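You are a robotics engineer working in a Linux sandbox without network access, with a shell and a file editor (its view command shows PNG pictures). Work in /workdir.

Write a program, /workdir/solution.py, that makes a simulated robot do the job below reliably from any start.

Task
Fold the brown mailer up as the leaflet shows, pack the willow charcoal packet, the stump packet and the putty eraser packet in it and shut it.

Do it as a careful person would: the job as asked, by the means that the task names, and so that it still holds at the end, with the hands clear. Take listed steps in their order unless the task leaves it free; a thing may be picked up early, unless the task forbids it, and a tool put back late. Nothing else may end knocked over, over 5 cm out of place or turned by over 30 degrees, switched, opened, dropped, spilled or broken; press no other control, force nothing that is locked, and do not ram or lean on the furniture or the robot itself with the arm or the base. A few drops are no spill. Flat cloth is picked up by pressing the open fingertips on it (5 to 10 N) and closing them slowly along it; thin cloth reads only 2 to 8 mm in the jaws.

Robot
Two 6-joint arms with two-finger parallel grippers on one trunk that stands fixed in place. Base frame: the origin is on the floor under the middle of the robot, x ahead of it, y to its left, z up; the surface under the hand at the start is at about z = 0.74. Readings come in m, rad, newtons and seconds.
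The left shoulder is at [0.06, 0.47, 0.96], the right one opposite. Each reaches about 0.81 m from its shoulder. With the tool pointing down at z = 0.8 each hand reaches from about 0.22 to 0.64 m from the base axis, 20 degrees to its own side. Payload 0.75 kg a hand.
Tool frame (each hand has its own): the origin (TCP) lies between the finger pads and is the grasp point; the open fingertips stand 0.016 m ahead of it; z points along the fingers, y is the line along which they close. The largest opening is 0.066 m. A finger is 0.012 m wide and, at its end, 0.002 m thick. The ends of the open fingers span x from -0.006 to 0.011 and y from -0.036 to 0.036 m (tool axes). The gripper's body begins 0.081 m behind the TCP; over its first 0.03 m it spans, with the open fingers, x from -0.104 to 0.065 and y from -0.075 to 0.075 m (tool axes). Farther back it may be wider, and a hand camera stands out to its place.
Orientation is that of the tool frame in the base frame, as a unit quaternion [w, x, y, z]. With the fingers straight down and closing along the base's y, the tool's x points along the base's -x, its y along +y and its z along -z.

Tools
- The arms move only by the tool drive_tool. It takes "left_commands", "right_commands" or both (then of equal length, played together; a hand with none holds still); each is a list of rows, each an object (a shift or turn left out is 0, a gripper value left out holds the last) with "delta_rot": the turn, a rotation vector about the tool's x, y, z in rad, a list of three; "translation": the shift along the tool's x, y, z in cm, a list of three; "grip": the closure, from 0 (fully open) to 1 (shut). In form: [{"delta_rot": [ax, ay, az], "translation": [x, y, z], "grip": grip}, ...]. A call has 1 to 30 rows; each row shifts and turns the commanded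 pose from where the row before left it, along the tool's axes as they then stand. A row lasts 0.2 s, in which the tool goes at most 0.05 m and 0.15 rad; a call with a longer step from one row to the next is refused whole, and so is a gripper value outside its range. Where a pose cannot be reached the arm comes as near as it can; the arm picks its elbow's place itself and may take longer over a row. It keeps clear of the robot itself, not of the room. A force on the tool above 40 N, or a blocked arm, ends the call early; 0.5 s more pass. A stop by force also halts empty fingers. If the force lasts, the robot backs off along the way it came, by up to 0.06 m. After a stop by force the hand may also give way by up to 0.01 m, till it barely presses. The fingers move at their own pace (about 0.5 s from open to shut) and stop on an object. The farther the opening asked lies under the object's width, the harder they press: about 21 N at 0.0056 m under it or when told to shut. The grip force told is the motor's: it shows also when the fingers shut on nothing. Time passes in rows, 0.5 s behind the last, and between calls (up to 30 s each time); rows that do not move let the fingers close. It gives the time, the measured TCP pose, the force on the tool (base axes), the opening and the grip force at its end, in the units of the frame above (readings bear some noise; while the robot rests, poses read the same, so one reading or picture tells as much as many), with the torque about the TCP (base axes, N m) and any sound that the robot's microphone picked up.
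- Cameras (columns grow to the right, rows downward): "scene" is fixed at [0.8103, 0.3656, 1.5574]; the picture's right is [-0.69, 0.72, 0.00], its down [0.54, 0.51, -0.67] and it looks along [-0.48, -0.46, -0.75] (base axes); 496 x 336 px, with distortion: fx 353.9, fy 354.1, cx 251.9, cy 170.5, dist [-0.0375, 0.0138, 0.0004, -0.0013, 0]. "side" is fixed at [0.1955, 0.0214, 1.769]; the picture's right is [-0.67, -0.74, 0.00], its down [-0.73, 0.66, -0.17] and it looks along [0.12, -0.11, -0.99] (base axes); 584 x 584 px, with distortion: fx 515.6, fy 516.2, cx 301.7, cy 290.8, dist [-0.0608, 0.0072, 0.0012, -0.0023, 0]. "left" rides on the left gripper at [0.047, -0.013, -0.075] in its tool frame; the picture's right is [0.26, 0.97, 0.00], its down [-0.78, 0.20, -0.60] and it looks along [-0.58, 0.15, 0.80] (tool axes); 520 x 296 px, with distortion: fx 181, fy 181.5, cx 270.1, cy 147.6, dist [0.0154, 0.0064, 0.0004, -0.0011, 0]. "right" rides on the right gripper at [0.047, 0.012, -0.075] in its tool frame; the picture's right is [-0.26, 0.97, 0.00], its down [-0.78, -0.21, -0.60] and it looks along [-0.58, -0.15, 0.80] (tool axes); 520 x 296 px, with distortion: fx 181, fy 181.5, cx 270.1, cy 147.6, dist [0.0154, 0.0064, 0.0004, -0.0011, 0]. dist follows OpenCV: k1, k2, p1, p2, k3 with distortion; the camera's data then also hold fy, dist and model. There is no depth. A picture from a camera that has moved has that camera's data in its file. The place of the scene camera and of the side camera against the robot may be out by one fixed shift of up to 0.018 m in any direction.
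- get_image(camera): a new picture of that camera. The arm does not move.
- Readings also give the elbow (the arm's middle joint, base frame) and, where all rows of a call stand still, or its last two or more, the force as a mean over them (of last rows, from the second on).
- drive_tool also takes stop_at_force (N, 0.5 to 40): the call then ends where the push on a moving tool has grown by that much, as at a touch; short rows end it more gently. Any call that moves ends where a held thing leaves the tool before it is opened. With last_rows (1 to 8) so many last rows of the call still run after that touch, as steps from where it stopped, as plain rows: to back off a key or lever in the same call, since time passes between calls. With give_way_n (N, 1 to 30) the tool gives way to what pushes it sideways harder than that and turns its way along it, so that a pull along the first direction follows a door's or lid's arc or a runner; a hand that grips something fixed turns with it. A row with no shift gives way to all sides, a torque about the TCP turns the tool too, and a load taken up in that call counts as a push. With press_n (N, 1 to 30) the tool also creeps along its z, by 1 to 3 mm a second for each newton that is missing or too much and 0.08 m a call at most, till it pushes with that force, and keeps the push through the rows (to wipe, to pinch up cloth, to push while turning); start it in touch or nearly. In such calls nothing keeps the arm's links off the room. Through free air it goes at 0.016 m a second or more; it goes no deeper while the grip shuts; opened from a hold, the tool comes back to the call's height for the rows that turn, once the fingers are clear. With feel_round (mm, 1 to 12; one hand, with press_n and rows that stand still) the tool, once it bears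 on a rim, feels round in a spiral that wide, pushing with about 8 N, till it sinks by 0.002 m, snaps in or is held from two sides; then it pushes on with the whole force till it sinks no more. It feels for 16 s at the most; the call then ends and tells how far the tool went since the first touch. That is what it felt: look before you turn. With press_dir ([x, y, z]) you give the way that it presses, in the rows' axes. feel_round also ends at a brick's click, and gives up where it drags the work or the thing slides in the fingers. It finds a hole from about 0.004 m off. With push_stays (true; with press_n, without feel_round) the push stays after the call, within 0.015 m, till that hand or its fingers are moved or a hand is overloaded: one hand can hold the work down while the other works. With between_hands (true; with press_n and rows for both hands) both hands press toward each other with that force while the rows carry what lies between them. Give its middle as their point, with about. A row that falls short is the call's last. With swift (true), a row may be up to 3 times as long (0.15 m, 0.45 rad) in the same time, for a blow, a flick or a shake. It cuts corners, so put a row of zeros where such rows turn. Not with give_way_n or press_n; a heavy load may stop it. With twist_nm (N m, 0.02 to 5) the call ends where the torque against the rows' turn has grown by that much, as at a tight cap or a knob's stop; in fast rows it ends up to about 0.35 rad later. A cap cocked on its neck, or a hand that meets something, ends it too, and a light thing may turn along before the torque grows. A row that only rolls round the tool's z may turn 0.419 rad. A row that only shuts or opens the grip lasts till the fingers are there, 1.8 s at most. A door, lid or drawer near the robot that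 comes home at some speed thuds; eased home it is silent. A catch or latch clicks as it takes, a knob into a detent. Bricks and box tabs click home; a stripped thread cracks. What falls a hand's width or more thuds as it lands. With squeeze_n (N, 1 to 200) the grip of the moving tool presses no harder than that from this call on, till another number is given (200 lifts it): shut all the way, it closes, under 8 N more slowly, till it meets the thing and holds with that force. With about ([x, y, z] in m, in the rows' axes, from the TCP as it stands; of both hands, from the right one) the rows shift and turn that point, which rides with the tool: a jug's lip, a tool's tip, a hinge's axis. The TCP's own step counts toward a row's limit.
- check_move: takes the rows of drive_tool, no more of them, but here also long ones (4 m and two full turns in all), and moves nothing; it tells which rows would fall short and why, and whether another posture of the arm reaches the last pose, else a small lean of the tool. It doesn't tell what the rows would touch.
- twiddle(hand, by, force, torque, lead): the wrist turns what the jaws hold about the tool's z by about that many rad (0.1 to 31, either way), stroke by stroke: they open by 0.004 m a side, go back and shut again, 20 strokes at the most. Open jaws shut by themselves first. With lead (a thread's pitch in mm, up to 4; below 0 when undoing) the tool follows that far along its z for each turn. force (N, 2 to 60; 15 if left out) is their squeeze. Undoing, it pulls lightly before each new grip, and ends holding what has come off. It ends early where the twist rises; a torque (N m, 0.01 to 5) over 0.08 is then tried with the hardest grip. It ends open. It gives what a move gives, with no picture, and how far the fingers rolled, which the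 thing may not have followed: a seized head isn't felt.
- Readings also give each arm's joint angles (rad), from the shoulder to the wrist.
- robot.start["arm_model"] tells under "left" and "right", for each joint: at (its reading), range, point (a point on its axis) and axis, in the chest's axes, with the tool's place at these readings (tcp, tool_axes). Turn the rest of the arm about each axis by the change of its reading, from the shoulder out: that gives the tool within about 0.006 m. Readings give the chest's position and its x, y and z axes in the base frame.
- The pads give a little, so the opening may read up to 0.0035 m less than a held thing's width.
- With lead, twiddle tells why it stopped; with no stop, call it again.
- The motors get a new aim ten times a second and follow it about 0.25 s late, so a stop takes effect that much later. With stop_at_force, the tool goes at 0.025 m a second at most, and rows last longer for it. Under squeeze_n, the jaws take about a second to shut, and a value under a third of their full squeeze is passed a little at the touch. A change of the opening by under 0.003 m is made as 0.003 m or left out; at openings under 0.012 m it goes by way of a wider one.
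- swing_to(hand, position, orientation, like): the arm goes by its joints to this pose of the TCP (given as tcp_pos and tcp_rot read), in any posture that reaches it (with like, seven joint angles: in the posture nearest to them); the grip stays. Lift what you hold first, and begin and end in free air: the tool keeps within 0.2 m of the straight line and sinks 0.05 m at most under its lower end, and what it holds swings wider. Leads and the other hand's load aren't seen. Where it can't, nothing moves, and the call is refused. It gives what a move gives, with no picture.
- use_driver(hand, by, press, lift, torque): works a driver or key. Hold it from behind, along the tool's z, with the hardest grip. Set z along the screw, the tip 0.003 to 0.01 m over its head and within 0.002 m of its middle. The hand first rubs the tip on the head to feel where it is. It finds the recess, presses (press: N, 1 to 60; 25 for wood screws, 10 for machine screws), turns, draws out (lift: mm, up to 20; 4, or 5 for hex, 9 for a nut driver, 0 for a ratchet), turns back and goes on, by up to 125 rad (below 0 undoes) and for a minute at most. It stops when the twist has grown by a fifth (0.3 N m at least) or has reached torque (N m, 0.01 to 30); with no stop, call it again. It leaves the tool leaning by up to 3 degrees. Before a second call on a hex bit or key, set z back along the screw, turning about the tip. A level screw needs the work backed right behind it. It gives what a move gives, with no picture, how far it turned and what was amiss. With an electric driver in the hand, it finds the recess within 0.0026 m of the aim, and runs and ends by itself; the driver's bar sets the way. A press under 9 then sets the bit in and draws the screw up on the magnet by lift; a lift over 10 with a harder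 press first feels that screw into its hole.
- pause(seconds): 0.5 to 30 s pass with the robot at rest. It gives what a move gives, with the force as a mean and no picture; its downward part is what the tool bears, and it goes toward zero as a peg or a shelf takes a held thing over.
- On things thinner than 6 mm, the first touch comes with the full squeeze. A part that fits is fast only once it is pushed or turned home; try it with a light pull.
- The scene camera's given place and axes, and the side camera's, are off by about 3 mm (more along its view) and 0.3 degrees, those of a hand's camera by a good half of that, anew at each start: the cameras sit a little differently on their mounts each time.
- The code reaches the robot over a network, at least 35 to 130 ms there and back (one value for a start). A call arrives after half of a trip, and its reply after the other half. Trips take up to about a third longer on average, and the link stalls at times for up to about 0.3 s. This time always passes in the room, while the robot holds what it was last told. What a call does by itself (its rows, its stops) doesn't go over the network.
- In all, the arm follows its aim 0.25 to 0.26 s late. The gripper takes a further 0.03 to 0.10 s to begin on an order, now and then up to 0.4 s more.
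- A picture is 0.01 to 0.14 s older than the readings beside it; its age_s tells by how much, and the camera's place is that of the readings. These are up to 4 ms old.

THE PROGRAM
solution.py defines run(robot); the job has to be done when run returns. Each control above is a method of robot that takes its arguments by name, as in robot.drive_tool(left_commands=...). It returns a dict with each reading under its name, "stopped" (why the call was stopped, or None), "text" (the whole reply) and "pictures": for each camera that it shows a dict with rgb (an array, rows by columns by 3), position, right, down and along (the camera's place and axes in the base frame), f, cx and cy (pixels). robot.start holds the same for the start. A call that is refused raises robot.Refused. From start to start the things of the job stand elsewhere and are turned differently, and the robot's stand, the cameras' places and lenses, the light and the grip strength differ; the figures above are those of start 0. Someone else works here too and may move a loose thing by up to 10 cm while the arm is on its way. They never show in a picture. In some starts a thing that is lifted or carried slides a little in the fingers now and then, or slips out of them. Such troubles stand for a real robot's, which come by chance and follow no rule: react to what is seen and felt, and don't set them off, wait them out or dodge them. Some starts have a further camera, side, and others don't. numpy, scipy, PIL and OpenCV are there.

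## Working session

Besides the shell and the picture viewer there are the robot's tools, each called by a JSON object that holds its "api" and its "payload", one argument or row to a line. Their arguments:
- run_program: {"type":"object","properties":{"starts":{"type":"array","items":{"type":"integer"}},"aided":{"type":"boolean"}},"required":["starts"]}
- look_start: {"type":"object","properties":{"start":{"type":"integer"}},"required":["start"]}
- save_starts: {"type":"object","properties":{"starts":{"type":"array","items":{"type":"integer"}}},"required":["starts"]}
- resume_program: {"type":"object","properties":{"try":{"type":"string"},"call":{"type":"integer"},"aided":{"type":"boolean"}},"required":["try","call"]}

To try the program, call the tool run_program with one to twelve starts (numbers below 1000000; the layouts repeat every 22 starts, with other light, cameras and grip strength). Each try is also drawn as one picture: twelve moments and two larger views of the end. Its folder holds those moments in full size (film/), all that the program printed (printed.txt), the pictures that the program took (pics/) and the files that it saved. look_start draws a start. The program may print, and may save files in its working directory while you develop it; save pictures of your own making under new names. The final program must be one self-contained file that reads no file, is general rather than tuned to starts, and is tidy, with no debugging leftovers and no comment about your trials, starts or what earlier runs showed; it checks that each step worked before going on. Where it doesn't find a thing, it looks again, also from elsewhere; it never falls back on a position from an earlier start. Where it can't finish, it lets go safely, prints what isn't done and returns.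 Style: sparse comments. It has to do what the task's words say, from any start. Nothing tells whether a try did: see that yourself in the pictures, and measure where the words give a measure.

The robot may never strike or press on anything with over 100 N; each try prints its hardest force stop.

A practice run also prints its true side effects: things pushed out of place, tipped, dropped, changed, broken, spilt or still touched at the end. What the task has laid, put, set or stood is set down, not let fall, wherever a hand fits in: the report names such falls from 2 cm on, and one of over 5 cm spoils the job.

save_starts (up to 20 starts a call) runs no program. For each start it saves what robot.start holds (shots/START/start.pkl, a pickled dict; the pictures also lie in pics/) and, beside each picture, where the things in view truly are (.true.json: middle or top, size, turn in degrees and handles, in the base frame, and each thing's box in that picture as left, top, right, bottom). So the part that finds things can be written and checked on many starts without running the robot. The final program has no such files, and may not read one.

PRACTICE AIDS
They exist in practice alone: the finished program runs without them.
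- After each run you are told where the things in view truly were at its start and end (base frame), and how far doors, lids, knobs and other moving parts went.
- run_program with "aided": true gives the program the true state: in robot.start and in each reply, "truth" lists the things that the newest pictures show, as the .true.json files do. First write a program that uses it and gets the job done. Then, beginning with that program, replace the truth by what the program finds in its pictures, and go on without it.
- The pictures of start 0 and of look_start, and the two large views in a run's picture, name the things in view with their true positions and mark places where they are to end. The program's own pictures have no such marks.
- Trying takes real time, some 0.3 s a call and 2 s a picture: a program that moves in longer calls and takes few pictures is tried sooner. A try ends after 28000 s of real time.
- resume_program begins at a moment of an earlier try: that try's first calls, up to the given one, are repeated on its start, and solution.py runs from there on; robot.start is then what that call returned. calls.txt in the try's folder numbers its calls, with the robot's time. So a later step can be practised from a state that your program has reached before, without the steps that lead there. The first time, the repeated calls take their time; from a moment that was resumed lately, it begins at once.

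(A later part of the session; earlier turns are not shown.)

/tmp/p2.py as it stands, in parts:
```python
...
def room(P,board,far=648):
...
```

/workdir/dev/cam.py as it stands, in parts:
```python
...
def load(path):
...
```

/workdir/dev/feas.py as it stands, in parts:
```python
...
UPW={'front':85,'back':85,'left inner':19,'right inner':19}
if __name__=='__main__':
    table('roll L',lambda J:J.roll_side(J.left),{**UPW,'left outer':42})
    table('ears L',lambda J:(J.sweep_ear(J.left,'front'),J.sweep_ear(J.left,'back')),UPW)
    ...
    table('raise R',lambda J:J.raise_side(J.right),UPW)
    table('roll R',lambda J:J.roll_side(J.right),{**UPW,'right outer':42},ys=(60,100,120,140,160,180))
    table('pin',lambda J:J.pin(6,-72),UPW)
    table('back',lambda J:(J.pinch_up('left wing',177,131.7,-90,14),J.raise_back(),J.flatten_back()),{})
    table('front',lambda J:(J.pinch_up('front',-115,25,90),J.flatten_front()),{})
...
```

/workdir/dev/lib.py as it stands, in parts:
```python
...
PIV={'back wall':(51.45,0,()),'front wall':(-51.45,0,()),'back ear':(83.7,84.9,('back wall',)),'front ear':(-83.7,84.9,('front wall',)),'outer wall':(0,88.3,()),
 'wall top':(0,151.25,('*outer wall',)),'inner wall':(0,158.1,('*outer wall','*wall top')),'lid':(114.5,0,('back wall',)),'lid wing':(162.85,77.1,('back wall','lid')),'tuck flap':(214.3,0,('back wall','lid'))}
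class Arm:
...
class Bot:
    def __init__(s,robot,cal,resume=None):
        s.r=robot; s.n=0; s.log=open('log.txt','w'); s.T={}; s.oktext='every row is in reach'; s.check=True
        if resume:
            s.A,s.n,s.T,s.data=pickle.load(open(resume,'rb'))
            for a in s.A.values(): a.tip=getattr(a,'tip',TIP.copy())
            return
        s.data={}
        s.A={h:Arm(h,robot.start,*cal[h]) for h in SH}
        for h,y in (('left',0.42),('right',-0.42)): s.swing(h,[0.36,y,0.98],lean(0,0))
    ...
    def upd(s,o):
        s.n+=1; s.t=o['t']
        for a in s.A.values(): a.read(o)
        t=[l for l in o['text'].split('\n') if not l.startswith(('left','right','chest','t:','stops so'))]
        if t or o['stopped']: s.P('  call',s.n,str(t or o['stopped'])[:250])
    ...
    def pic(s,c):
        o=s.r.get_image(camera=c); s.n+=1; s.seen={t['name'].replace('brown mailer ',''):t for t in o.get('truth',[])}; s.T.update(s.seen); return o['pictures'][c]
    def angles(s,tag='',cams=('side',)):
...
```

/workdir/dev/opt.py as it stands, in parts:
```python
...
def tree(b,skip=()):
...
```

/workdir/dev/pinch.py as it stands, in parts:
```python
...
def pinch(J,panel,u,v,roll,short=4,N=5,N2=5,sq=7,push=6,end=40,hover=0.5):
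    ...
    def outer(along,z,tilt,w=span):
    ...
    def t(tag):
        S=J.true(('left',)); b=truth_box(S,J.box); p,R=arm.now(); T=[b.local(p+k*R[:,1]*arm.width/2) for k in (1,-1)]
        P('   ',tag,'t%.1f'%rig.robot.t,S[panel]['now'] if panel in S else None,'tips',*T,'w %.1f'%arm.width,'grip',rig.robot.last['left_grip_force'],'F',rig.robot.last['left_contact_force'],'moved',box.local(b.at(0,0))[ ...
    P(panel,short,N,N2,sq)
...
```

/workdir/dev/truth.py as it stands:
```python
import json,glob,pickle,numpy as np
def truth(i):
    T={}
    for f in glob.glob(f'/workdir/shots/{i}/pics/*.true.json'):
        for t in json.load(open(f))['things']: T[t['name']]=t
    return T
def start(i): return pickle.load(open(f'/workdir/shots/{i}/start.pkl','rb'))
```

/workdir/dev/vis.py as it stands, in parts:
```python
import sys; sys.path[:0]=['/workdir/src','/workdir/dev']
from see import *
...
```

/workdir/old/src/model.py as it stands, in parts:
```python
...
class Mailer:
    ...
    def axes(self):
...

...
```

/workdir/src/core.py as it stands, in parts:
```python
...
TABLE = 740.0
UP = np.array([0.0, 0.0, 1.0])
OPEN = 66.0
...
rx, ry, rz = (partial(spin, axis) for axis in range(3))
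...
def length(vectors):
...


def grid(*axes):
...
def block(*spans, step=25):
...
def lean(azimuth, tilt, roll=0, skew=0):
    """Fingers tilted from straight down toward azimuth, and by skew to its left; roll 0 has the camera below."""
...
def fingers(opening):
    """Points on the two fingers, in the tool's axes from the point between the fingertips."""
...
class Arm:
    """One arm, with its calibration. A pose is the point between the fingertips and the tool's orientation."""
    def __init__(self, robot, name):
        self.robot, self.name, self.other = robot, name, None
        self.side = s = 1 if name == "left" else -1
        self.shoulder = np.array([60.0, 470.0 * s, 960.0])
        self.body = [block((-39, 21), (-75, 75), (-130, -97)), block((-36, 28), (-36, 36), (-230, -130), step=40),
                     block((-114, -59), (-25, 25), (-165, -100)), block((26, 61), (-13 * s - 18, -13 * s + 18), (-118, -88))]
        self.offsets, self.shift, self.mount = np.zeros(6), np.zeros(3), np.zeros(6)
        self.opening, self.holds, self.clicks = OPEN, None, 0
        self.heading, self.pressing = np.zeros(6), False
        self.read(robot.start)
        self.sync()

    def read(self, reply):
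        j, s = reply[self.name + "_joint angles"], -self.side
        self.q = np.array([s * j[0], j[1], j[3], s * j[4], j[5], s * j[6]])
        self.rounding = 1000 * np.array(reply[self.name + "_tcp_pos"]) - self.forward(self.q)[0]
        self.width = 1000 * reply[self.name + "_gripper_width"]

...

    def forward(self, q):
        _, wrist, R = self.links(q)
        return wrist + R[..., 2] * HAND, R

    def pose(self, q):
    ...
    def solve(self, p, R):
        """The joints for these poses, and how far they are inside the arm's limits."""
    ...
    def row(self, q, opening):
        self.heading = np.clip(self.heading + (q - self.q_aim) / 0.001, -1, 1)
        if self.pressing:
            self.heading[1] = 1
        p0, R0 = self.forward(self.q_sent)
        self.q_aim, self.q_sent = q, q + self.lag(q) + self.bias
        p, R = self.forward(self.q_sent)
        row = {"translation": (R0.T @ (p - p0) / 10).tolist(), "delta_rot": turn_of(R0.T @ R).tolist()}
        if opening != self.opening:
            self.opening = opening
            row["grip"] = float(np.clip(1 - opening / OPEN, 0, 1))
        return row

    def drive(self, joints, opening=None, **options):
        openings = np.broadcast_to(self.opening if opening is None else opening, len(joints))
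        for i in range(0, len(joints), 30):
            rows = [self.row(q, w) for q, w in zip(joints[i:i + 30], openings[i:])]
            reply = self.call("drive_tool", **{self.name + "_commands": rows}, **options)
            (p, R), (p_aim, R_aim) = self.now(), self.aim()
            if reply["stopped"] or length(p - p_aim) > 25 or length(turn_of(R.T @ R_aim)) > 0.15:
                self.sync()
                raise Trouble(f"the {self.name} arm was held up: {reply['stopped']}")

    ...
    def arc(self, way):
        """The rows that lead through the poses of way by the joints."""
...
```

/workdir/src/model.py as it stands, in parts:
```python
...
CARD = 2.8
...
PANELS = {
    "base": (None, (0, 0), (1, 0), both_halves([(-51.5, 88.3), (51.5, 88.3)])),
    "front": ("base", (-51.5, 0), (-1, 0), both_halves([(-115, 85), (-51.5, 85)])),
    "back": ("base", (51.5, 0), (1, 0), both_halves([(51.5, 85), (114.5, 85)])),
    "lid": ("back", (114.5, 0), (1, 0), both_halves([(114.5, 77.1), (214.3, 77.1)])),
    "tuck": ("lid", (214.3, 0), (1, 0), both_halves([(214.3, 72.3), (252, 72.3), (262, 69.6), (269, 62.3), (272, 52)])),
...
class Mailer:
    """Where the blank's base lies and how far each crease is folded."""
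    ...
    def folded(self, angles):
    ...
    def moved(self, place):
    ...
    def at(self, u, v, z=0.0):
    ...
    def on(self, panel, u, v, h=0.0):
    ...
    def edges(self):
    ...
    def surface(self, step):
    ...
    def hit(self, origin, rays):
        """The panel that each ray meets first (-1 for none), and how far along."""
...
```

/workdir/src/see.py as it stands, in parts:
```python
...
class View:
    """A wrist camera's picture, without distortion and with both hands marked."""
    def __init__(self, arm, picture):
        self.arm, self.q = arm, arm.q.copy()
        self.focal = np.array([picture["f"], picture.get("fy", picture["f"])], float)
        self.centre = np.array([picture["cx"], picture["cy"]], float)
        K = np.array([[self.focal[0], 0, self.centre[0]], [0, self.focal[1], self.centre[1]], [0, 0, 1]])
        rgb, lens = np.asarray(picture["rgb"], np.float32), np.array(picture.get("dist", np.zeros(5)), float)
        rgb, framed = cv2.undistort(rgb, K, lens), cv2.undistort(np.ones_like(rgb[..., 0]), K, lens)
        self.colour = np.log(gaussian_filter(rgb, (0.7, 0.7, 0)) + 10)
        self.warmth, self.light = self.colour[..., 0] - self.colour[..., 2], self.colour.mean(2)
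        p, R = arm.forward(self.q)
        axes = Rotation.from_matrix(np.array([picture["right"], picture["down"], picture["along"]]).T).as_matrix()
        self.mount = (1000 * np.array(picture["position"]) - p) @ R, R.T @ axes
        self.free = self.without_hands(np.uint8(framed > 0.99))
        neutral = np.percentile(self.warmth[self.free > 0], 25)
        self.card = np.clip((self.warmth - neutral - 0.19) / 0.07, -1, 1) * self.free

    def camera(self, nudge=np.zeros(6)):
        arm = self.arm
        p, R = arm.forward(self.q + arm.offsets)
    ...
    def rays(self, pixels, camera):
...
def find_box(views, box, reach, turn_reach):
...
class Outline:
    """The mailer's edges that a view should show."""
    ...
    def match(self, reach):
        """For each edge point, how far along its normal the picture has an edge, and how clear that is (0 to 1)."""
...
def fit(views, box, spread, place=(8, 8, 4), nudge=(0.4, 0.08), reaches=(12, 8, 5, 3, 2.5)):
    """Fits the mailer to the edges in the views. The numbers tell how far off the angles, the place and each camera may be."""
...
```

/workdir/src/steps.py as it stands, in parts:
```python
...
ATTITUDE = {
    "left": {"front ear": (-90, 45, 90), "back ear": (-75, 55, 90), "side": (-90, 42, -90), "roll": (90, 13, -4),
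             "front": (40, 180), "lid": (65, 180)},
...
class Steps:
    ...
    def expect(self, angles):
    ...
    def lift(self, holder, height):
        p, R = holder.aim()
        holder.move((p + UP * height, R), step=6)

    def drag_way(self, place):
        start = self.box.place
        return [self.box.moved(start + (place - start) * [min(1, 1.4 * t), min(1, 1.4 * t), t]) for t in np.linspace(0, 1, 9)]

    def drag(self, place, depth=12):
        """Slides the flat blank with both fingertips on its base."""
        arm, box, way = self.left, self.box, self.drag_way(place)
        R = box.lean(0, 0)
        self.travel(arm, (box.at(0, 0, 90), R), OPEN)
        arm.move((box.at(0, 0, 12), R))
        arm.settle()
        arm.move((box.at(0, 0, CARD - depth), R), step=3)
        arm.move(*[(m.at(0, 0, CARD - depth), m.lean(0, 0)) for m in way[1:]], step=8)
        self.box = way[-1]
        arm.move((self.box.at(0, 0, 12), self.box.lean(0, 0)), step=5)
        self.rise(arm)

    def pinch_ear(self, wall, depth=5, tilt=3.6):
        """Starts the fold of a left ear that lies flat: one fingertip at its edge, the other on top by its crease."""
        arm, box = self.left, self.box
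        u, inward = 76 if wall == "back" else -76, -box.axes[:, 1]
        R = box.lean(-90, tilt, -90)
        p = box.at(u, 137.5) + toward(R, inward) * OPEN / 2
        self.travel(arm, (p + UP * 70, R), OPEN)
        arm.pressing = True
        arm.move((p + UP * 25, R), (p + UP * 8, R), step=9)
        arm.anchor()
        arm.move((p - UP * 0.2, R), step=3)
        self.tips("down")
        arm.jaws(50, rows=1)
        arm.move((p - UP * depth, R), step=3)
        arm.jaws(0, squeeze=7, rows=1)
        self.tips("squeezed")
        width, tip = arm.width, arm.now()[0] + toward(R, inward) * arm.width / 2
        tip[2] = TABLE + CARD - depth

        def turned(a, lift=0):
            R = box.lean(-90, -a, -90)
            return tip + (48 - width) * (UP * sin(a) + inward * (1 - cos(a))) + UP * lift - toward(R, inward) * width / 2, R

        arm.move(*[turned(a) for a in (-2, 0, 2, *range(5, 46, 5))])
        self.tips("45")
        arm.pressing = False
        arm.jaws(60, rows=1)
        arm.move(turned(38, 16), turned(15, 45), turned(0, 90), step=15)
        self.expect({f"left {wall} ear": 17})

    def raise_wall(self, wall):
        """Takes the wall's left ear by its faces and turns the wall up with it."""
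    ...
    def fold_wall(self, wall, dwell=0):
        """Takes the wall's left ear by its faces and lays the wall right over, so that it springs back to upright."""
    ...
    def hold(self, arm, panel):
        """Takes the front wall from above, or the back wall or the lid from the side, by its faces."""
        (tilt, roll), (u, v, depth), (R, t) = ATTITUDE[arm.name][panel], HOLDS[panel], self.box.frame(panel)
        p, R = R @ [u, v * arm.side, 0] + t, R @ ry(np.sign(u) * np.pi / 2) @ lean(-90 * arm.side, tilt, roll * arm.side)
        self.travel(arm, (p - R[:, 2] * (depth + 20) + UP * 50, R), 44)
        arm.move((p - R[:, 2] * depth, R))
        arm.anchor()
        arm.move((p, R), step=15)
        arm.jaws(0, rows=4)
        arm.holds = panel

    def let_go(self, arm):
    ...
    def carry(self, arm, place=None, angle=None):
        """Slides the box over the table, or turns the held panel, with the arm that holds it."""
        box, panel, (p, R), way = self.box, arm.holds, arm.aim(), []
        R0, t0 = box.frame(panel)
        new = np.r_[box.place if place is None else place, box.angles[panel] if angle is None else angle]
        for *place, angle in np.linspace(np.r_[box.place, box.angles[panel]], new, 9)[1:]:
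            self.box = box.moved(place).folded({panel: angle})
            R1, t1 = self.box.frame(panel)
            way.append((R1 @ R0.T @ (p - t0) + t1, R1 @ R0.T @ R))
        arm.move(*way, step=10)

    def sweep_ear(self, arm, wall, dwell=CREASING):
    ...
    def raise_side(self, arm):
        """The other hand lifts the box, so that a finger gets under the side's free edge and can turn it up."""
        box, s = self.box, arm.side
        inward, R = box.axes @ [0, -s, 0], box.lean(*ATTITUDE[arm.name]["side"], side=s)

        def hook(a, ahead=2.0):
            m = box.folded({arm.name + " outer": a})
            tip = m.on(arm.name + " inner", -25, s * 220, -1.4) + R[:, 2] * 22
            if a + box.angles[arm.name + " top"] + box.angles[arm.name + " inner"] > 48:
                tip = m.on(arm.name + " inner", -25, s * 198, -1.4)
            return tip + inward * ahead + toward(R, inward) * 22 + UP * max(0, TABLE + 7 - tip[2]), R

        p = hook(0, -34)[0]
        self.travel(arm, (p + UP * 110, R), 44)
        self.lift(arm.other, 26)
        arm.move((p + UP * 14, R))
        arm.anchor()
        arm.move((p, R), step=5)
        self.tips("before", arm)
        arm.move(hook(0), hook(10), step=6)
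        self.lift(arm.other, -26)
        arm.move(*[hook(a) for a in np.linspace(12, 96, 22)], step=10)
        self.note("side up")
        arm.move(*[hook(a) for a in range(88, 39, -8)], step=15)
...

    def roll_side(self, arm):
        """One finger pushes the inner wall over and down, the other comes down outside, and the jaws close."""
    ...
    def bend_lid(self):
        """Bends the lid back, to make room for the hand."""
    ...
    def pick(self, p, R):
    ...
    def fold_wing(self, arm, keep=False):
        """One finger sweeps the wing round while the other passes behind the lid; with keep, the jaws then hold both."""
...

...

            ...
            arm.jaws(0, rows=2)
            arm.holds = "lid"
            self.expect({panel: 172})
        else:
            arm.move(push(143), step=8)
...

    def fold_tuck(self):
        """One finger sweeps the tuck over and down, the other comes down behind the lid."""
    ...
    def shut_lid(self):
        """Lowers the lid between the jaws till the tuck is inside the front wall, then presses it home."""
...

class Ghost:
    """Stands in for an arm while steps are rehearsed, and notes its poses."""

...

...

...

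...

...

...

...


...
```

```bash
cd /workdir && cat >> src/see.py <<'E'


def evidence(views, box):
    """How well this state of the mailer explains the brown areas and the edges in the views."""
    score = 0
    for view in views:
        camera = view.camera()
        covered = box.hit(camera[0], view.rays(view.spots, camera))[0] >= 0
        outline = Outline(view, box, camera)
        offsets, clear = outline.match(3)
        score += 2 * view.card[view.spots[covered, 1], view.spots[covered, 0]].sum()
        score += 5 * outline.span @ (clear * np.exp(-(offsets / 2.5) ** 2) - 0.35)
    return score


def locate(views, box, loose):
    """The mailer near box as the views show it; loose gives the range for each crease that may be anywhere."""
    spread = {name: 6 if name in loose else 3 for name, angle in box.angles.items() if name in loose or abs(angle) > 3}
    found = []
    for start in (box, find_box(views, box, 28, 12)):
        model = fit(views, start, spread)[0]
        for name, (low, high) in loose.items():
            options = [model.folded({name: angle}) for angle in np.arange(low, high + 1, 5)]
            model = max([model] + options, key=partial(evidence, views))
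        angles = {name: model.angles[name] for name in loose}
        found.append(fit(views, box.moved(model.place).folded(angles), spread, reaches=(8, 5, 3, 2.5))[0])
    return max(found, key=partial(evidence, views))


def plate(half_length, half_width, height, step):
    """Points on a rectangle and on a band round it, with weights that reward the first and punish the second."""
    inside = block((2 - half_length, half_length - 2), (2 - half_width, half_width - 2), step=step)
    band = block((-half_length - step, half_length + step), (-half_width - step, half_width + step), step=step)
    band = band[(abs(band) - [half_length, half_width]).max(1) > step / 2]
    points = np.vstack([inside, band])
    return np.c_[points, np.full(len(points), height)], np.r_[np.ones(len(inside)), -np.ones(len(band))]
E
python3 - <<'E'
s=open('/workdir/src/see.py').read()
s=s.replace("""-1, 1) * self.free

    def camera""","""-1, 1) * self.free
        self.spots = 4 * np.argwhere(self.free[::4, ::4])[:, ::-1]

    def camera""")
open('/workdir/src/see.py','w').write(s)
s=open('/workdir/src/steps.py').read()
s=s.replace("""        p, R = holder.aim()
        holder.move((p + UP * height, R), step=6)
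""","""        p, R = holder.aim()
        holder.move((p + UP * (height - holder.raised), R), step=6)
        holder.raised = height
""")
s=s.replace("""        arm.jaws(0, rows=4)
        arm.holds = panel
""","""        arm.jaws(0, rows=4)
        arm.holds, arm.raised = panel, 0
""")
s=s.replace("self.lift(arm.other, -26)","self.lift(arm.other, 0)")
s=s.replace("""        box, panel, (p, R), way = self.box, arm.holds, arm.aim(), []
        R0, t0""","""        box, panel, (p, R), way = self.box, arm.holds, arm.aim(), []
        p, arm.raised = p - UP * arm.raised, 0
        R0, t0""")
s=s.replace("""            arm.holds = "lid"
            self.expect({panel: 172})""","""            arm.holds, arm.raised = "lid", 0
            self.expect({panel: 172})""").replace("""        arm.holds = "lid"

    def shut""","""        arm.holds, arm.raised = "lid", 0

    def shut""")
i=s.index("class Ghost:")
open('/workdir/src/steps.py','w').write(s[:i].rstrip()+"\n")
s=open('/workdir/src/core.py').read()
s=s.replace("self.opening, self.holds, self.clicks = OPEN, None, 0","self.opening, self.holds, self.raised, self.clicks = OPEN, None, 0, 0")
open('/workdir/src/core.py','w').write(s)
E
cat > src/plan.py <<'E'
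from steps import *


def outside(gaps):
    return length(np.maximum(gaps, 0)) + np.minimum(gaps.max(-1), 0)


def placed(points, places):
    """Points about the origin, turned and shifted to each of the places."""
    return points @ rz(-np.radians(places[:, 2])) + (places * [1, 1, 0])[:, None]


def thinned(points, cell=12):
    return points[np.unique(np.round(points / cell), axis=0, return_index=True)[1]]


class Room:
    """What the hands and the card have to keep off: the robot's platform, the leaflet, the board with its packets."""

    def __init__(self):
        self.near, self.far, self.board = 190.0, 648.0, None

    def gap(self, points):
        x, z = points[..., 0], points[..., 2]
        gap = np.minimum(outside(np.stack([x - 185, z - 833], -1)), self.far + 0.68 * np.maximum(z - TABLE - 28, 0) - x)
        if self.board is None:
            return gap
        local = abs((points - [*self.board[:2], TABLE]) @ rz(np.radians(self.board[2])))
        return np.min([gap, outside(local - [70, 130, 18]), outside(local - [58, 105, 34])], 0)


class Ghost:
    """Stands in for an arm while steps are rehearsed, and notes its poses."""

    def __init__(self, arm, box):
        self.arm, self.name, self.side, self.width = arm, arm.name, arm.side, 45.0
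        self.opening, self.holds, self.raised = arm.opening, arm.holds, arm.raised
        self.poses, self.openings, self.legs = [], [], []
        if arm.holds:
            p, R = arm.aim()
            self.move((box.local(p) + UP * TABLE, box.axes.T @ R))

    def play(self, poses, opening=None, **_):
        self.openings += list(np.broadcast_to(self.opening if opening is None else opening, len(poses)))
        self.poses += poses
        self.opening = self.openings[-1]

    def move(self, *way, opening=None, **_):
        self.play(list(way), opening)

    def jaws(self, opening, **_):
        self.opening = opening

    def aim(self):
        return self.poses[-1]

    def rest(self, *_):
        pass

    now, anchor, settle, wait = aim, rest, rest, rest

    def slack(self, places):
        p, R = map(np.array, zip(*self.poses))
        q, slack = self.arm.solve(placed(p, places), rz(np.radians(places[:, 2]))[:, None] @ R)
        jumps = abs(np.diff(q, axis=1, prepend=q[:, :1])).max(2)
        jumps[:, self.legs] = 0
        return np.where(jumps.max(1) > 2.5, -50, slack.min(1))

    def sweep(self):
        return np.vstack([self.arm.hand(w) @ R.T + p for (p, R), w in zip(self.poses, self.openings)])


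class Rehearsal(Steps):
    """Goes through steps with the mailer at the origin and without moving, to tell where there is room for them."""

    def __init__(self, job, script):
        self.left, self.right = Ghost(job.left, job.box), Ghost(job.right, job.box)
        self.left.other, self.right.other = self.right, self.left
        self.room, self.box = job.room, job.box.moved((0, 0, 0))
        card = self.box.edges()
        self.card = thinned(card[(card[:, 2] < TABLE + 50) | (card[:, 0] > 150)])
        script(self)

    def travel(self, arm, pose, opening=None):
        arm.legs.append(len(arm.poses))
        arm.move(pose, opening=opening)

    def margins(self, places):
        ghosts = [ghost for ghost in (self.left, self.right) if ghost.poses]
        margins = np.min([ghost.slack(places) for ghost in ghosts], 0)
        hands = thinned(np.vstack([ghost.sweep() for ghost in ghosts]))
        points = np.vstack([hands[(hands[:, 2] < 870) | (hands[:, 0] > 180)], self.card])
        for i in np.nonzero(margins > -5)[0]:
            margins[i] = min(margins[i], self.room.gap(placed(points, places[i:i + 1])).min())
        rests = [(-51, 88, 0), (-51, -88, 0)] + [(-96, 133, 0)] * (self.box.angles["front"] < 60)
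        return np.minimum(margins, placed(np.array(rests), places)[..., 0].min(1) - self.room.near + 20)

    def best_place(self, start, way):
        """The place with the most room for the steps that the card can be slid to from start, and that room."""
        places = np.vstack([start, grid(np.arange(320, 461, 14.0), np.arange(40, 311, 18), np.arange(-35, 22, 7))])
        margins = self.margins(places)
        worth = np.minimum(margins, 15) - length((places - start) * [1, 1, 4]) / 40
        worth[0] += 3
        for i in np.argsort(-worth):
            gaps = self.room.gap(placed(self.card, way(places[i]))).min(1)
            if gaps.min() >= min(gaps[0], gaps[-1], 12) - 2:
                return places[i], margins[i]
E
python3 - <<'E'
s=open('/workdir/src/core.py').read()
s=s.replace('''    def forward(self, q):''','''    def hand(self, opening):
        return np.vstack(self.body + fingers(opening))

    def cloud(self, q, opening):
        """Points on the hand and along the forearm, and how far the arm stands out round each."""
        (p, R), (elbow, wrist, _), hand = self.pose(q), self.links(q + self.offsets), self.hand(opening)
        forearm = np.linspace(elbow, wrist, 7, axis=-2) + self.shift
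        points = np.concatenate([hand @ np.swapaxes(R, -1, -2) + p[..., None, :], forearm], -2)
        return points, np.r_[np.zeros(len(hand)), np.full(7, 38)]

    def forward(self, q):''')
open('/workdir/src/core.py','w').write(s)
s=open('/workdir/src/steps.py').read()
s=s.replace('''        start = self.box.place
        return [self.box.moved(start + (place - start) * [min(1, 1.4 * t), min(1, 1.4 * t), t]) for t in np.linspace(0, 1, 9)]
''','''        return self.box.place + (place - self.box.place) * np.minimum(np.outer(np.linspace(0, 1, 9), [1.4, 1.4, 1]), 1)

    def carry_way(self, place):
        return np.linspace(self.box.place, place, 9)
''').replace("arm, box, way = self.left, self.box, self.drag_way(place)","arm, box, way = self.left, self.box, [self.box.moved(step) for step in self.drag_way(place)]")
open('/workdir/src/steps.py','w').write(s)
E
cat > src/job.py <<'E'
from see import *
from plan import *

# Azimuth from the way out from the shoulder, tilt, roll and distance of the pictures for calibration.
SURVEY = ((0, 0, 0, 360), (-35, 25, 70, 290), (0, 40, 150, 280), (50, 30, 0, 270), (35, 25, -70, 290), (0, 15, -140, 260), (-50, 35, 0, 270))
PACKETS = {"willow charcoal": (115, 40, 16), "stump": (105, 36, 16), "putty eraser": (50, 40, 16)}


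class Job(Steps):
    def __init__(self, robot):
        self.left, self.right = Arm(robot, "left"), Arm(robot, "right")
        self.left.other, self.right.other = self.right, self.left
        self.room, self.box = Room(), Mailer(375, 150, 0)

    def clearance(self, arm):
        """A function that tells how near the arm comes to anything at each of some joint positions."""
        others, girth = arm.other.cloud(arm.other.q_aim, arm.other.opening)
        things, forearm = cKDTree(np.vstack([self.box.surface(10), others[girth == 0]])), cKDTree(others[girth > 0])

        def gaps(joints, opening):
            points, girth = arm.cloud(joints, opening)
            near = [tree.query(points, distance_upper_bound=120)[0] for tree in (things, forearm)]
            return (np.min([near[0], near[1] - 40, self.room.gap(points), points[..., 2] - TABLE], 0) - girth).min(-1)

        return gaps

    def travel(self, arm, pose, opening=None):
        """Through free air to pose, by the shortest of a few ways that keeps clear of everything."""
        gaps, (p0, R0), (p1, R1), routes = self.clearance(arm), arm.aim(), pose, []
        upright = [(np.array([330, 300 * arm.side, 1000]), lean(-40 * arm.side, 15))]
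        for via in ([], upright):
            for up, out, back in ((0, 0, 0), (50, 0, 0), (0, 0, 50), (30, 60, 0), (110, 0, 0), (90, 120, 0)):
                shift = [0, out * arm.side, up]
                ends = [[(p + shift - R[:, 2] * back, R)] for p, R in ((p0, R0), (p1, R1))]
                ends = [end if up + back and arm.solve(*end[0])[1] > 0 else [] for end in ends]
                joints = arm.arc(ends[0] + via + ends[1] + [pose])
                cost = (np.maximum(28 - gaps(joints, max(arm.opening, opening or 0)), 0) ** 2).sum()
                routes.append((cost + 4 * len(joints), joints))
                if cost < 4:
                    break
            if cost < 4:
                break
        arm.drive(min(routes, key=lambda route: route[0])[1], opening)

    def park(self, arm):
        self.travel(arm, (np.array([260.0, 560.0 * arm.side, 980.0]), lean(20 * arm.side, 10)), OPEN)

    def snap(self, arm):
        return View(arm, arm.robot.get_image(camera=arm.name)["pictures"][arm.name])

    def view(self, arm, target, azimuth, tilt, roll=0, distance=290):
        """A picture of target from about that direction and distance."""
        gaps, changes = self.clearance(arm), grid(np.arange(-60, 61, 15), [-10, 0, 10, 20, 30], [0, 40, 80])
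        for turned, tilted, farther in changes[np.argsort(length(changes * [1, 1.5, 0.5]), kind="stable")]:
            R = lean(azimuth + turned, tilt + tilted, roll)
            p = target - R @ ([43, -12 * arm.side, -91] + (distance + farther) * np.array([-0.27, 0.08 * arm.side, 0.96]))
            q, slack = arm.solve(p, R)
            if slack > 3 and gaps(q, OPEN) > 30:
                self.travel(arm, (p, R), OPEN)
                break
        return self.snap(arm)

    def outward(self, arm, target):
        return np.degrees(np.arctan2(*(target - arm.shoulder)[1::-1]))

    def calibrate(self):
        """Finds the flat blank, and by pictures of it from all round where the hands truly are."""
        outlines, views = [], []
        for arm, attitudes in ((self.left, SURVEY[:-1]), (self.right, SURVEY), (self.left, SURVEY[-1:])):
            self.park(arm.other)
            for azimuth, *rest in attitudes:
                target = self.box.at(40, 0)
                view = self.view(arm, target, self.outward(arm, target) + azimuth * arm.side, rest[0], rest[1] * arm.side, rest[2])
                box = find_box([view], self.box, *((56, 12) if outlines else (182, 54)))
                box, outline = fit([view], box, {}, place=(0.01, 0.01, 0.01), nudge=(30, 6), reaches=(16, 12, 8, 5, 3, 2.5))
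                self.report("survey", box.agreement, view)
                if box.agreement > 0.5:
                    outlines += outline
                    self.box, error = calibrate((self.left, self.right), outlines, self.box if len(outlines) > 1 else box)
        self.room.near, self.room.far = self.box.edges()[:, 0].min(), max(self.room.far, self.box.edges()[:, 0].max())
        return error

    def look(self, arm, loose=None, azimuth=-60, target=(10, 30, 50)):
        u, v, z = target
        view = self.view(arm, self.box.at(u, v * arm.side, z), self.box.yaw + azimuth * arm.side, 25)
        self.box = locate([view], self.box, loose or {})

    def station(self, script):
        """Slides the held box to where there is room for the steps of script."""
        holder = self.left if self.left.holds else self.right
        place, margin = Rehearsal(self, script).best_place(self.box.place, self.carry_way)
        self.report("station", place, margin)
        if length(place - self.box.place) > 0:
            self.carry(holder, place)
            self.lift(holder, -3)
            self.look(holder.other)

    def report(self, *_):
        pass

    def walls(self):
        def script(steps):
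            for step in (steps.pinch_ear, steps.raise_wall, steps.fold_wall):
                step("back")
                step("front")

        L = self.left
        for _ in range(4):
            place, margin = Rehearsal(self, script).best_place(self.box.place, self.drag_way)
            self.report("station", place, margin)
            if length(place - self.box.place) == 0:
                break
            self.drag(place)
            self.look(L, target=(10, 60, 0))
        for wall in ("back", "front"):
            self.pinch_ear(wall)
            self.look(L, {f"left {wall} ear": (0, 45)}, target=(10, 60, 0))
        for wall in ("back", "front"):
            self.raise_wall(wall)
            self.look(L, {wall: (0, 60), f"left {wall} ear": (0, 50)})
        for wall in ("back", "front"):
            self.fold_wall(wall, 25 if wall == "front" else 0)
            self.look(L, {wall: (20, 100), f"left {wall} ear": (-30, 40)})

    def left_side(self):
        L, R = self.left, self.right

        def first(steps):
            steps.hold(steps.right, "front")

        def front_ear(steps):
            steps.sweep_ear(steps.left, "front")
            steps.let_go(steps.right)
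            steps.hold(steps.right, "back")

        if Rehearsal(self, first).margins(self.box.place[None])[0] < 5:
            self.hold(L, "front")
            place, margin = Rehearsal(self, first).best_place(self.box.place, self.carry_way)
            self.report("station", place, margin)
            self.carry(L, place)
            self.let_go(L)
            self.look(L)
        self.hold(R, "front")
        self.station(front_ear)
        self.carry(R, angle=79)
        self.look(L)
        self.sweep_ear(L, "front")
        self.carry(R, angle=89)
        self.let_go(R)
        self.look(L, {"left front ear": (0, 110)})
        self.hold(R, "back")
        self.station(lambda steps: steps.sweep_ear(steps.left, "back"))
        self.sweep_ear(L, "back", 0)
        self.look(L, {"left back ear": (0, 110)})
        self.station(lambda steps: steps.raise_side(steps.left))
        self.raise_side(L)
        self.carry(R, angle=89)
        self.lift(R, -2)
        self.look(L, {"left outer": (0, 90)})
        self.station(lambda steps: (steps.roll_side(steps.left), steps.let_go(steps.right)))
        self.roll_side(L)
        self.let_go(R)
        self.look(L)

    def right_side(self):
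        L, R = self.left, self.right
        self.hold(L, "front")
        for wall in ("back", "front"):
            self.station(lambda steps: steps.sweep_ear(steps.right, wall))
            self.sweep_ear(R, wall)
            self.look(R, {f"right {wall} ear": (0, 110)})
        self.station(lambda steps: steps.raise_side(steps.right))
        self.raise_side(R)
        self.lift(L, -2)
        self.look(R, {"right outer": (0, 90)})
        self.station(lambda steps: steps.roll_side(steps.right))
        self.roll_side(R)
        self.look(R)

    def pack(self):
        L, R = self.left, self.right
        self.station(lambda steps: steps.bend_lid())
        self.bend_lid()
        self.look(R, {"lid": (-60, 10)})
        self.station(lambda steps: [steps.put(steps.box.at(-3, 5, z), steps.box.lean(90, 22, 180)) for z in (10, 42)])
        for level, name in enumerate(PACKETS):
            centre, yaw = self.find_packet(name)
            goal = self.box.at(-3, 5, CARD + 16 * level + 7)
            options = [(lean(yaw + end, tilt, roll), self.box.lean(90, tilt, roll))
                       for tilt in (22, 28, 34)[:level + 1] for roll in (180, 0) for end in (0, 180)]
            slack = [min(R.solve(centre, a)[1], R.solve(centre + UP * 90, a)[1], R.solve(goal, b)[1], 10) for a, b in options]
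            self.report("packet", name, max(slack))
            attitude, in_box = options[np.argmax(slack)]
            self.pick(centre - UP, attitude)
            self.put(goal, in_box)
            self.look(R)

    def lid(self):
        L, R = self.left, self.right

        def script(steps):
            steps.let_go(steps.left)
            steps.hold(steps.left, "lid")
            steps.carry(steps.left, angle=0)
            steps.fold_wing(steps.right, True)
            steps.let_go(steps.left)
            steps.fold_wing(steps.left)
            steps.carry(steps.right, angle=28)
            steps.fold_tuck()
            steps.let_go(steps.right)
            steps.shut_lid()

        self.station(script)
        self.let_go(L)
        self.look(R, {"lid": (-60, 10)}, target=(40, 0, 90))
        self.hold(L, "lid")
        self.carry(L, angle=0)
        self.look(R, target=(40, 0, 90))
        self.fold_wing(R, True)
        self.let_go(L)
        self.look(L, target=(40, 0, 90))
        self.fold_wing(L)
        self.carry(R, angle=28)
        self.look(L, {"left wing": (0, 120)}, target=(20, 0, 90))
        self.fold_tuck()
        self.let_go(R)
        self.shut_lid()
        self.look(L, {"lid": (0, 95)})
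E
cat > dev/harness.py <<'E'
"dev job: logging, checkpoints, truth beside the estimate"
import sys,os,pickle,inspect,time; sys.path[:0]=['/workdir/src','/workdir/dev']
from job import *
import job
np.set_printoptions(precision=1,suppress=True,linewidth=220)
_log=[None]
def P(*a):
    if _log[0] is None: _log[0]=open('log.txt','w')
    print(*a,file=_log[0],flush=True)
def short(n): return n.replace('brown mailer ','').replace('lid wing','wing').replace('tuck flap','tuck').replace('wall top','top').replace(' wall','')
PIVOT={'front':(-51.5,0),'back':(51.5,0),'lid':(114.5,0),'tuck':(214.3,0)}
for n,s in (('left',1),('right',-1)):
    PIVOT.update({n+' front ear':(-83.7,s*85),n+' back ear':(83.7,s*85),n+' wing':(162.85,s*77.1),n+' outer':(0,s*88.3),n+' top':(0,s*151.25),n+' inner':(0,s*158.1)})
class Spy:
    "counts and logs the calls"
    def __init__(s,robot,n=0,check=True): s.r=robot; s.n=n; s.start=robot.start; s.Refused=robot.Refused; s.check=check; s.t=0; s.truth={}; s.last=None; s.pic=None
    def __getattr__(s,name):
        if name.startswith('__'): raise AttributeError(name)
        def f(**k):
            if name=='drive_tool' and s.check:
                c=s.r.check_move(**{a:b for a,b in k.items() if a.endswith('commands')}); s.n+=1
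                if c['text']!='every row is in reach': P('  CHECK',s.n,c['text'][:300])
            o=getattr(s.r,name)(**k); s.n+=1
            if name!='get_image':
                s.t=o.get('t',s.t); s.last=o
                t=[l for l in o['text'].split('\n') if l and not l.startswith(('left','right','chest','t:','stops so'))]
                if t or o['stopped']: P('  call',s.n,str(t or o['stopped'])[:250])
            else: s.truth={short(t['name']):t for t in o.get('truth',[])}; s.pic=o['pictures'][k['camera']]
            return o
        return f
def truth_box(S,old):
    m=S.get('brown mailer'); ang={k:t['now'] for k,t in S.items() if k in PANELS and 'now' in t}
    A=dict(old.angles) if old else dict.fromkeys(PANELS,0.0); A.update(ang); M=Mailer(0,0,0,A)
    a=[];x=[]
    if m: a.append([0,0]); x.append(m['centre'][:2])
    for k in ang:
        p=PANELS[k][0]; ok=True
        while p!='base': ok&=p in ang; p=PANELS[p][0]
        if ok: a.append(M.on(k,*PIVOT[k])[:2]); x.append(S[k]['pivot'][:2])
    if len(a)<3: return Mailer(*old.place,A)
    a=np.array(a)@[1,1j]; x=1000*np.array(x)@[1,1j]; yaw=np.angle(((x-x.mean())*(a-a.mean()).conj()).sum()); c=x.mean()-np.exp(1j*yaw)*a.mean()
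    return Mailer(c.real,c.imag,np.degrees(yaw),A)
def ab(k): return k.replace('left ','L').replace('right ','R').replace('front ear','fe').replace('back ear','be')
def show(b,S=None): return '(%.0f %.0f %.1f) '%tuple(b.place)+' '.join('%s=%.0f%s'%(ab(k),a,'?' if S and k not in S else '') for k,a in b.angles.items() if abs(a)>1.7)
DRY=False
class Dev(Job):
    notes=True; use_truth=True; gauge=np.zeros(3); extra=('scene',)
    @property
    def spy(s): return s.left.robot
    def G(s,place):
        "true place -> own frame"
        return np.r_[(rz(np.radians(s.gauge[2]))@[*place[:2],0])[:2]+s.gauge[:2],place[2]+s.gauge[2]]
    def true(s,cams,S=None):
        S=dict(S or {})
        for c in cams: s.spy.get_image(camera=c); S.update(s.spy.truth)
        return S
    def tbox(s,S):
        b=truth_box(S,s.box)
        return b if (b.place==s.box.place).all() else b.moved(s.G(b.place))
    def report(s,tag,*a):
        P(tag,*['%.2f'%x if isinstance(x,float) else x for x in a if not isinstance(x,View)])
    def snap(s,arm):
        v=super().snap(arm); v.picture=s.spy.pic; v.truth=s.spy.truth; v.n=s.spy.n; s.views=getattr(s,'views',[])[-3:]+[v]
        pickle.dump(dict(arm=arm.name,pic=s.spy.pic,arms=[{k:x for k,x in a.__dict__.items() if k not in('robot','other')} for a in (s.left,s.right)],truth=v.truth,box=s.box,gauge=s.gauge),open('v%04d.pkl'%v.n,'wb'))
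        return v
    def calibrate(s):
        e=super().calibrate(); S=s.true(('scene',),s.spy.truth)
        if 'brown mailer' in S:
            t=truth_box(S,None); a=s.box.yaw-t.yaw; s.gauge=np.r_[s.box.place[:2]-(rz(np.radians(a))@[t.x,t.y,0])[:2],a]
            P('CAL err %.2f'%e,'box',s.box.place,'true',t.place,*[f'{a.name} {np.degrees(a.offsets)} {a.shift} {a.mount[:3]}' for a in (s.left,s.right)])
    def board_truth(s):
        S={short(t['name']):t for t in s.spy.start['truth']}
        if 'stump packet' not in S: S=s.true(('right',),S)
        t=S['stump packet']; s.room.board=s.G([*(1000*np.array(t['centre'][:2])),t['yaw']])
    def look(s,arm,loose=None,*a,**k):
        before=s.box; t0=time.process_time(); super().look(arm,loose,*a,**k); est=s.box; v=s.views[-1]; s.box=before
        S=s.true(s.extra,v.truth); b=s.tbox(S); m=S.get('brown mailer',{}); step=[f.function for f in inspect.stack(0)[1:3]]
        pickle.dump(dict(views=[v.n],before=before,loose=loose or {},truth=b,seen=list(S),est=est),open('l%04d.pkl'%v.n,'wb'))
        P('look',arm.name[0],'#%d t%.0f'%(v.n,s.spy.t),show(b,S),'z %.0f'%(1000*m.get('centre',[0,0,0])[2]-741.4),'tilt',m.get('tilt'),'| err',est.place-b.place,'ag %.2f'%est.agreement,
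          ' '.join('%s%+.0f'%(ab(k),est.angles[k]-b.angles[k]) for k in b.angles if k in S and abs(est.angles[k]-b.angles[k])>2.5),'cpu %.1f'%(time.process_time()-t0))
        s.box=b if s.use_truth else est
    def find_packet(s,name):
        R=s.right; c=np.r_[s.room.board[:2],770]; v=s.view(R,c,s.outward(R,c),0,0,300); t=s.true(('scene',),v.truth)[name+' packet']; p=s.G([*(1000*np.array(t['centre'][:2])),t['yaw']])
        return np.r_[p[:2],1000*t['centre'][2]],p[2]
    def note(s,tag):
        if not s.notes: return
        S=s.true(('scene',)); b=s.tbox(S)
        P('   ',tag,'#%d'%s.spy.n,show(b,S),*[f'| {a.name[0]} at {b.local(a.now()[0])} err {(a.now()[0]-a.aim()[0])@b.axes} w {a.width:.1f}' for a in (s.left,s.right) if length(b.local(a.now()[0]))<250])
    def tips(s,tag,arm=None):
        if not s.notes: return
        a=arm or s.left; S=s.true((a.name,)); b=s.tbox(S); p,R=a.now(); T=[b.local(p+k*R[:,1]*a.width/2) for k in (1,-1)]
        P('   ',tag,'#%d'%s.spy.n,show(b,S),'tips',*T,'w %.1f'%a.width,'err',(p-a.aim()[0])@b.axes,'F',s.spy.last[a.name+'_contact_force'])
    def tab(s,tag,a):
        if not s.notes: return
        h=a.name; S=s.true((h,)); b=s.tbox(S); A=[b.angles[f'{h} {k}'] for k in ('outer','top','inner')]
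        P('   ',tag,'#%d'%s.spy.n,np.array(A),'tab',b.local(b.on(h+' inner',0,a.side*222.1))[1:].round(2).tolist(),'w %.1f'%a.width,'at',b.local(a.now()[0]),'f/b %.0f %.0f'%(b.angles['front'],b.angles['back']),'tilt',S.get('brown mailer',{}).get('tilt'),[k for k in ('outer','top','inner') if f'{h} {k}' not in S] or '')
    def save(s,name):
        r=s.spy; s.left.robot=s.right.robot=None; s.views=[]; pickle.dump((s.__dict__,r.n),open(name+'.pkl','wb')); s.left.robot=s.right.robot=r; P('SAVED',name,'call',r.n)
def begin(robot,resume=None,cls=Dev,check=True):
    if hasattr(robot,'dry'): return robot.dry(resume)
    if resume:
        d,n=pickle.load(open('/workdir/runs/'+resume+'.pkl','rb')); J=cls.__new__(cls); J.__dict__.update(d); J.left.robot=J.right.robot=Spy(robot,n,check); J.left.pressing=J.right.pressing=False
        return J
    return cls(Spy(robot,0,check))
E
cat > dev/dry.py <<'E'
"kinematic dry run with clearances: python3 dev/dry.py START [script] [-v]"
import sys,os,pickle,runpy,inspect; sys.path[:0]=['/workdir/src','/workdir/dev']
from harness import *
from truth import truth
KD=cKDTree
def boxpts(x,y,z,st=7):
    g=[np.linspace(a,b,max(2,int(abs(b-a)/st)+1)) for a,b in (x,y,z)]; G=np.stack(np.meshgrid(*g,indexing='ij'),-1)
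    m=np.zeros(G.shape[:3],bool); m[[0,-1]]=m[:,[0,-1]]=m[:,:,[0,-1]]=True; return G[m]
def body(side):
    B={'rail':boxpts((-35,25),(-75,75),(-97,-130)),'motor':boxpts((-32,32),(-36,36),(-130,-230),10),'lump':boxpts((-110,-55),(-25,25),(-100,-165)),'cam':boxpts((30,65),(-13*side-18,-13*side+18),(-88,-118))}
    return np.vstack(list(B.values()))-[4,0,0],sum([[k]*len(v) for k,v in B.items()],[])
BODY={'left':body(1),'right':body(-1)}
def fing(w):
    o=[]
    for b in np.r_[0:97:4]:
        x0,x1=-3-0.275*b,11+0.26*b; y0,y1=w/2+0.07*b,w/2+np.interp(b,[0,50,75,97],[2,22,26,30])
        o+=[(x-4,s*y,-b) for x in np.linspace(x0,x1,5) for y in (y0,y1) for s in (1,-1)]
    return np.array(o)
def links(a,q): e,w,_=a.links(q); return np.vstack([np.linspace(a.shoulder,e,15),np.linspace(e,w,20)])
class DryJob(Job):
    def report(s,tag,*a):
        if tag!='survey': s.fake.say.append((tag,*a))
    def snap(s,arm): return None
    def save(s,n): pass
    def board_truth(s): t=s.fake.T['stump packet']; s.room.board=np.array([*(1000*np.array(t['centre'][:2])),t['yaw']])
    def calibrate(s):
        for arm,att in ((s.left,SURVEY[:-1]),(s.right,SURVEY),(s.left,SURVEY[-1:])):
            s.park(arm.other)
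            for az,*r in att: t=s.box.at(40,0); s.view(arm,t,s.outward(arm,t)+az*arm.side,r[0],r[1]*arm.side,r[2])
        s.room.near,s.room.far=s.box.edges()[:,0].min(),max(s.room.far,s.box.edges()[:,0].max())
    def find_packet(s,name):
        R=s.right; c=np.r_[s.room.board[:2],770]; s.view(R,c,s.outward(R,c),0,0,300); t=s.fake.T[name+' packet']; return 1000*np.array(t['centre']),t['yaw']
def still(views,box,loose): box.agreement=1; box.doubt=dict.fromkeys(PANELS,1); return box
job.locate=still
class Fake:
    class Refused(Exception): pass
    def __init__(s,i):
        s.start=pickle.load(open(f'/workdir/shots/{i}/start.pkl','rb')); s.T=truth(i); s.t=0; s.rep={}; s.key=None; s.say=[]
    def dry(s,resume):
        J=DryJob(s); J.fake=s; J.box=truth_box({short(k):t for k,t in s.T.items()},None)
        if resume: J.__dict__.update(pickle.load(open('/workdir/runs/'+resume+'.pkl','rb'))[0]); J.left.robot=J.right.robot=s
        s.J=J; s.A={a.name:a for a in (J.left,J.right)}; s.q={h:a.q.copy() for h,a in s.A.items()}; s.w={h:a.opening for h,a in s.A.items()}; s.queue={h:[] for h in s.A}
        row=getattr(Arm.row,'orig',Arm.row)
        def f(a,q,opening): s.queue[a.name].append((q,opening)); return row(a,q,opening)
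        f.orig=row; Arm.row=f; return J
    def out(s):
        o={'text':'','stopped':None,'t':s.t}
        for h,a in s.A.items():
            q=s.q[h]; g=-a.side; o[h+'_joint angles']=[g*q[0],q[1],0,q[2],g*q[3],q[4],g*q[5]]; o[h+'_tcp_pos']=a.forward(q)[0]/1000; o[h+'_contact_force']=[0,0,0]; o[h+'_gripper_width']=max(s.w[h],s.grasp(h))/1000
        return o
    def grasp(s,h):
        st=[f.function for f in inspect.stack(0)]
        return 45 if 'pinch_ear' in st else 39 if 'pick' in st or 'put' in st else 3
    def pause(s,seconds): s.t+=seconds; return s.out()
    def cloud(s,h):
        p,R=s.A[h].pose(s.q[h]); return BODY[h][0]@R.T+p,fing(s.w[h])@R.T+p,links(s.A[h],s.q[h])
    def put(s,k,v,info=''):
        r=s.rep.setdefault(s.key,{})
        if k not in r or v<r[k][0]: r[k]=(v,info)
    def drive_tool(s,**k):
        st=[(f.function,f.lineno) for f in inspect.stack(0) if f.filename.endswith(('steps.py','job.py'))]
        s.key=(st[-1][1],'/'.join(f for f,_ in st[::-1])); travel=st[0][0]=='travel'
        box=s.J.box; tree=KD(box.surface(4)); room=s.J.room
        for h in s.A:
            for r in k.get(h+'_commands',[]):
                assert np.linalg.norm(r['translation'])<=5 and np.linalg.norm(r['delta_rot'])<=0.15,('long row',s.key,r)
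            if not s.queue[h]: continue
            o='left' if h=='right' else 'right'; ob,of,ol=s.cloud(o); t1,t2=KD(np.vstack([ob,of])),KD(ol)
            for q,w in s.queue[h]:
                s.q[h]=q.copy(); s.w[h]=float(w); s.t+=0.2; b,f,l=s.cloud(h); bf=np.vstack([b,f]); N=BODY[h][1]; at=box.local(s.A[h].pose(q)[0]).round(); u=dict(distance_upper_bound=100)
                s.put('hand',min(t1.query(bf[::3],**u)[0].min(),t2.query(bf[::5],**u)[0].min()-40,t1.query(l,**u)[0].min()-40,t2.query(l)[0].min()-80),at)
                s.put('room',room.gap(bf).min(),bf[room.gap(bf).argmin()].round()); s.put('wrist',room.gap(l[15:]).min()-35,at)
                if travel or '-v' in sys.argv:
                    s.put('table',b[:,2].min()-TABLE,N[b[:,2].argmin()]); d=tree.query(b,distance_upper_bound=15)[0]; s.put('card>'+N[d.argmin()],d.min(),at)
                if travel: s.put('card>finger',tree.query(f,distance_upper_bound=15)[0].min(),at)
            s.queue[h]=[]
        s.t+=0.7
        return s.out()
    def report(s,lim=10):
        print(' ; '.join(' '.join('%.0f'%x if isinstance(x,float) else str(x.round().astype(int)) if hasattr(x,'round') else x[:6] for x in t[1:]) for t in s.say))
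        for k,r in s.rep.items():
            t=[f'{n} {v:.0f} {i}' for n,(v,i) in r.items() if v<lim]
            if t: print('   ',k[0],k[1],'|','; '.join(t))
        print('    time %.0f'%s.t)
if __name__=='__main__':
    os.makedirs('/tmp/dry',exist_ok=True); os.chdir('/tmp/dry'); a=[x for x in sys.argv[2:] if x[0]!='-']
    for i in sys.argv[1].split(','):
        F=Fake(int(i)); print('start',i)
        try: runpy.run_path(a[0] if a else '/workdir/solution.py')['run'](F)
        except Trouble as e: print('TROUBLE',e,F.key)
        finally: F.report()
E
cat > solution.py <<'E'
import sys; sys.path.insert(0,'/workdir/dev')
from harness import *
def run(robot):
    J=begin(robot); J.calibrate(); J.board_truth(); J.save('a')
    J.walls(); J.save('b'); J.left_side(); J.save('c'); J.right_side(); J.save('d'); J.pack(); J.save('e'); J.lid()
E
time python3 dev/dry.py 6
```

```text
start 6
[348 112 -14] 14 ; [348 112 -14] 14 ; [390 148   0] 15
    time 278Traceback (most recent call last):
  File "/workdir/dev/dry.py", line 89, in <module>
    try: runpy.run_path(a[0] if a else '/workdir/solution.py')['run'](F)
         ~~~~~~~~~~~~~~~~~~~~~~~~~~~~~~~~~~~~~~~~~~~~~~~~~~~~~~~~~~~~^^^
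  File "/workdir/solution.py", line 5, in run
    J.walls(); J.save('b'); J.left_side(); J.save('c'); J.right_side(); J.save('d'); J.pack(); J.save('e'); J.lid()
                            ~~~~~~~~~~~^^
  File "/workdir/src/job.py", line 144, in left_side
    self.station(front_ear)
    ~~~~~~~~~~~~^^^^^^^^^^^
  File "/workdir/src/job.py", line 91, in station
    place, margin = Rehearsal(self, script).best_place(self.box.place, self.carry_way)
                    ~~~~~~~~~~~~~~~~~~~~~~~~~~~~~~~~~~^^^^^^^^^^^^^^^^^^^^^^^^^^^^^^^^
  File "/workdir/src/plan.py", line 101, in best_place
    margins = self.margins(places)
  File "/workdir/src/plan.py", line 95, in margins
    rests = [(-51, 88, 0), (-51, -88, 0)] + [(-96, 133, 0)] * (self.box.angles["front"] < 60)
                                            ~~~~~~~~~~~~~~~~^~~~~~~~~~~~~~~~~~~~~~~~~~~~~~~~~
TypeError: can't multiply sequence by non-int of type 'numpy.bool'

real	0m5.651s
user	0m5.386s
sys	0m0.280s
```

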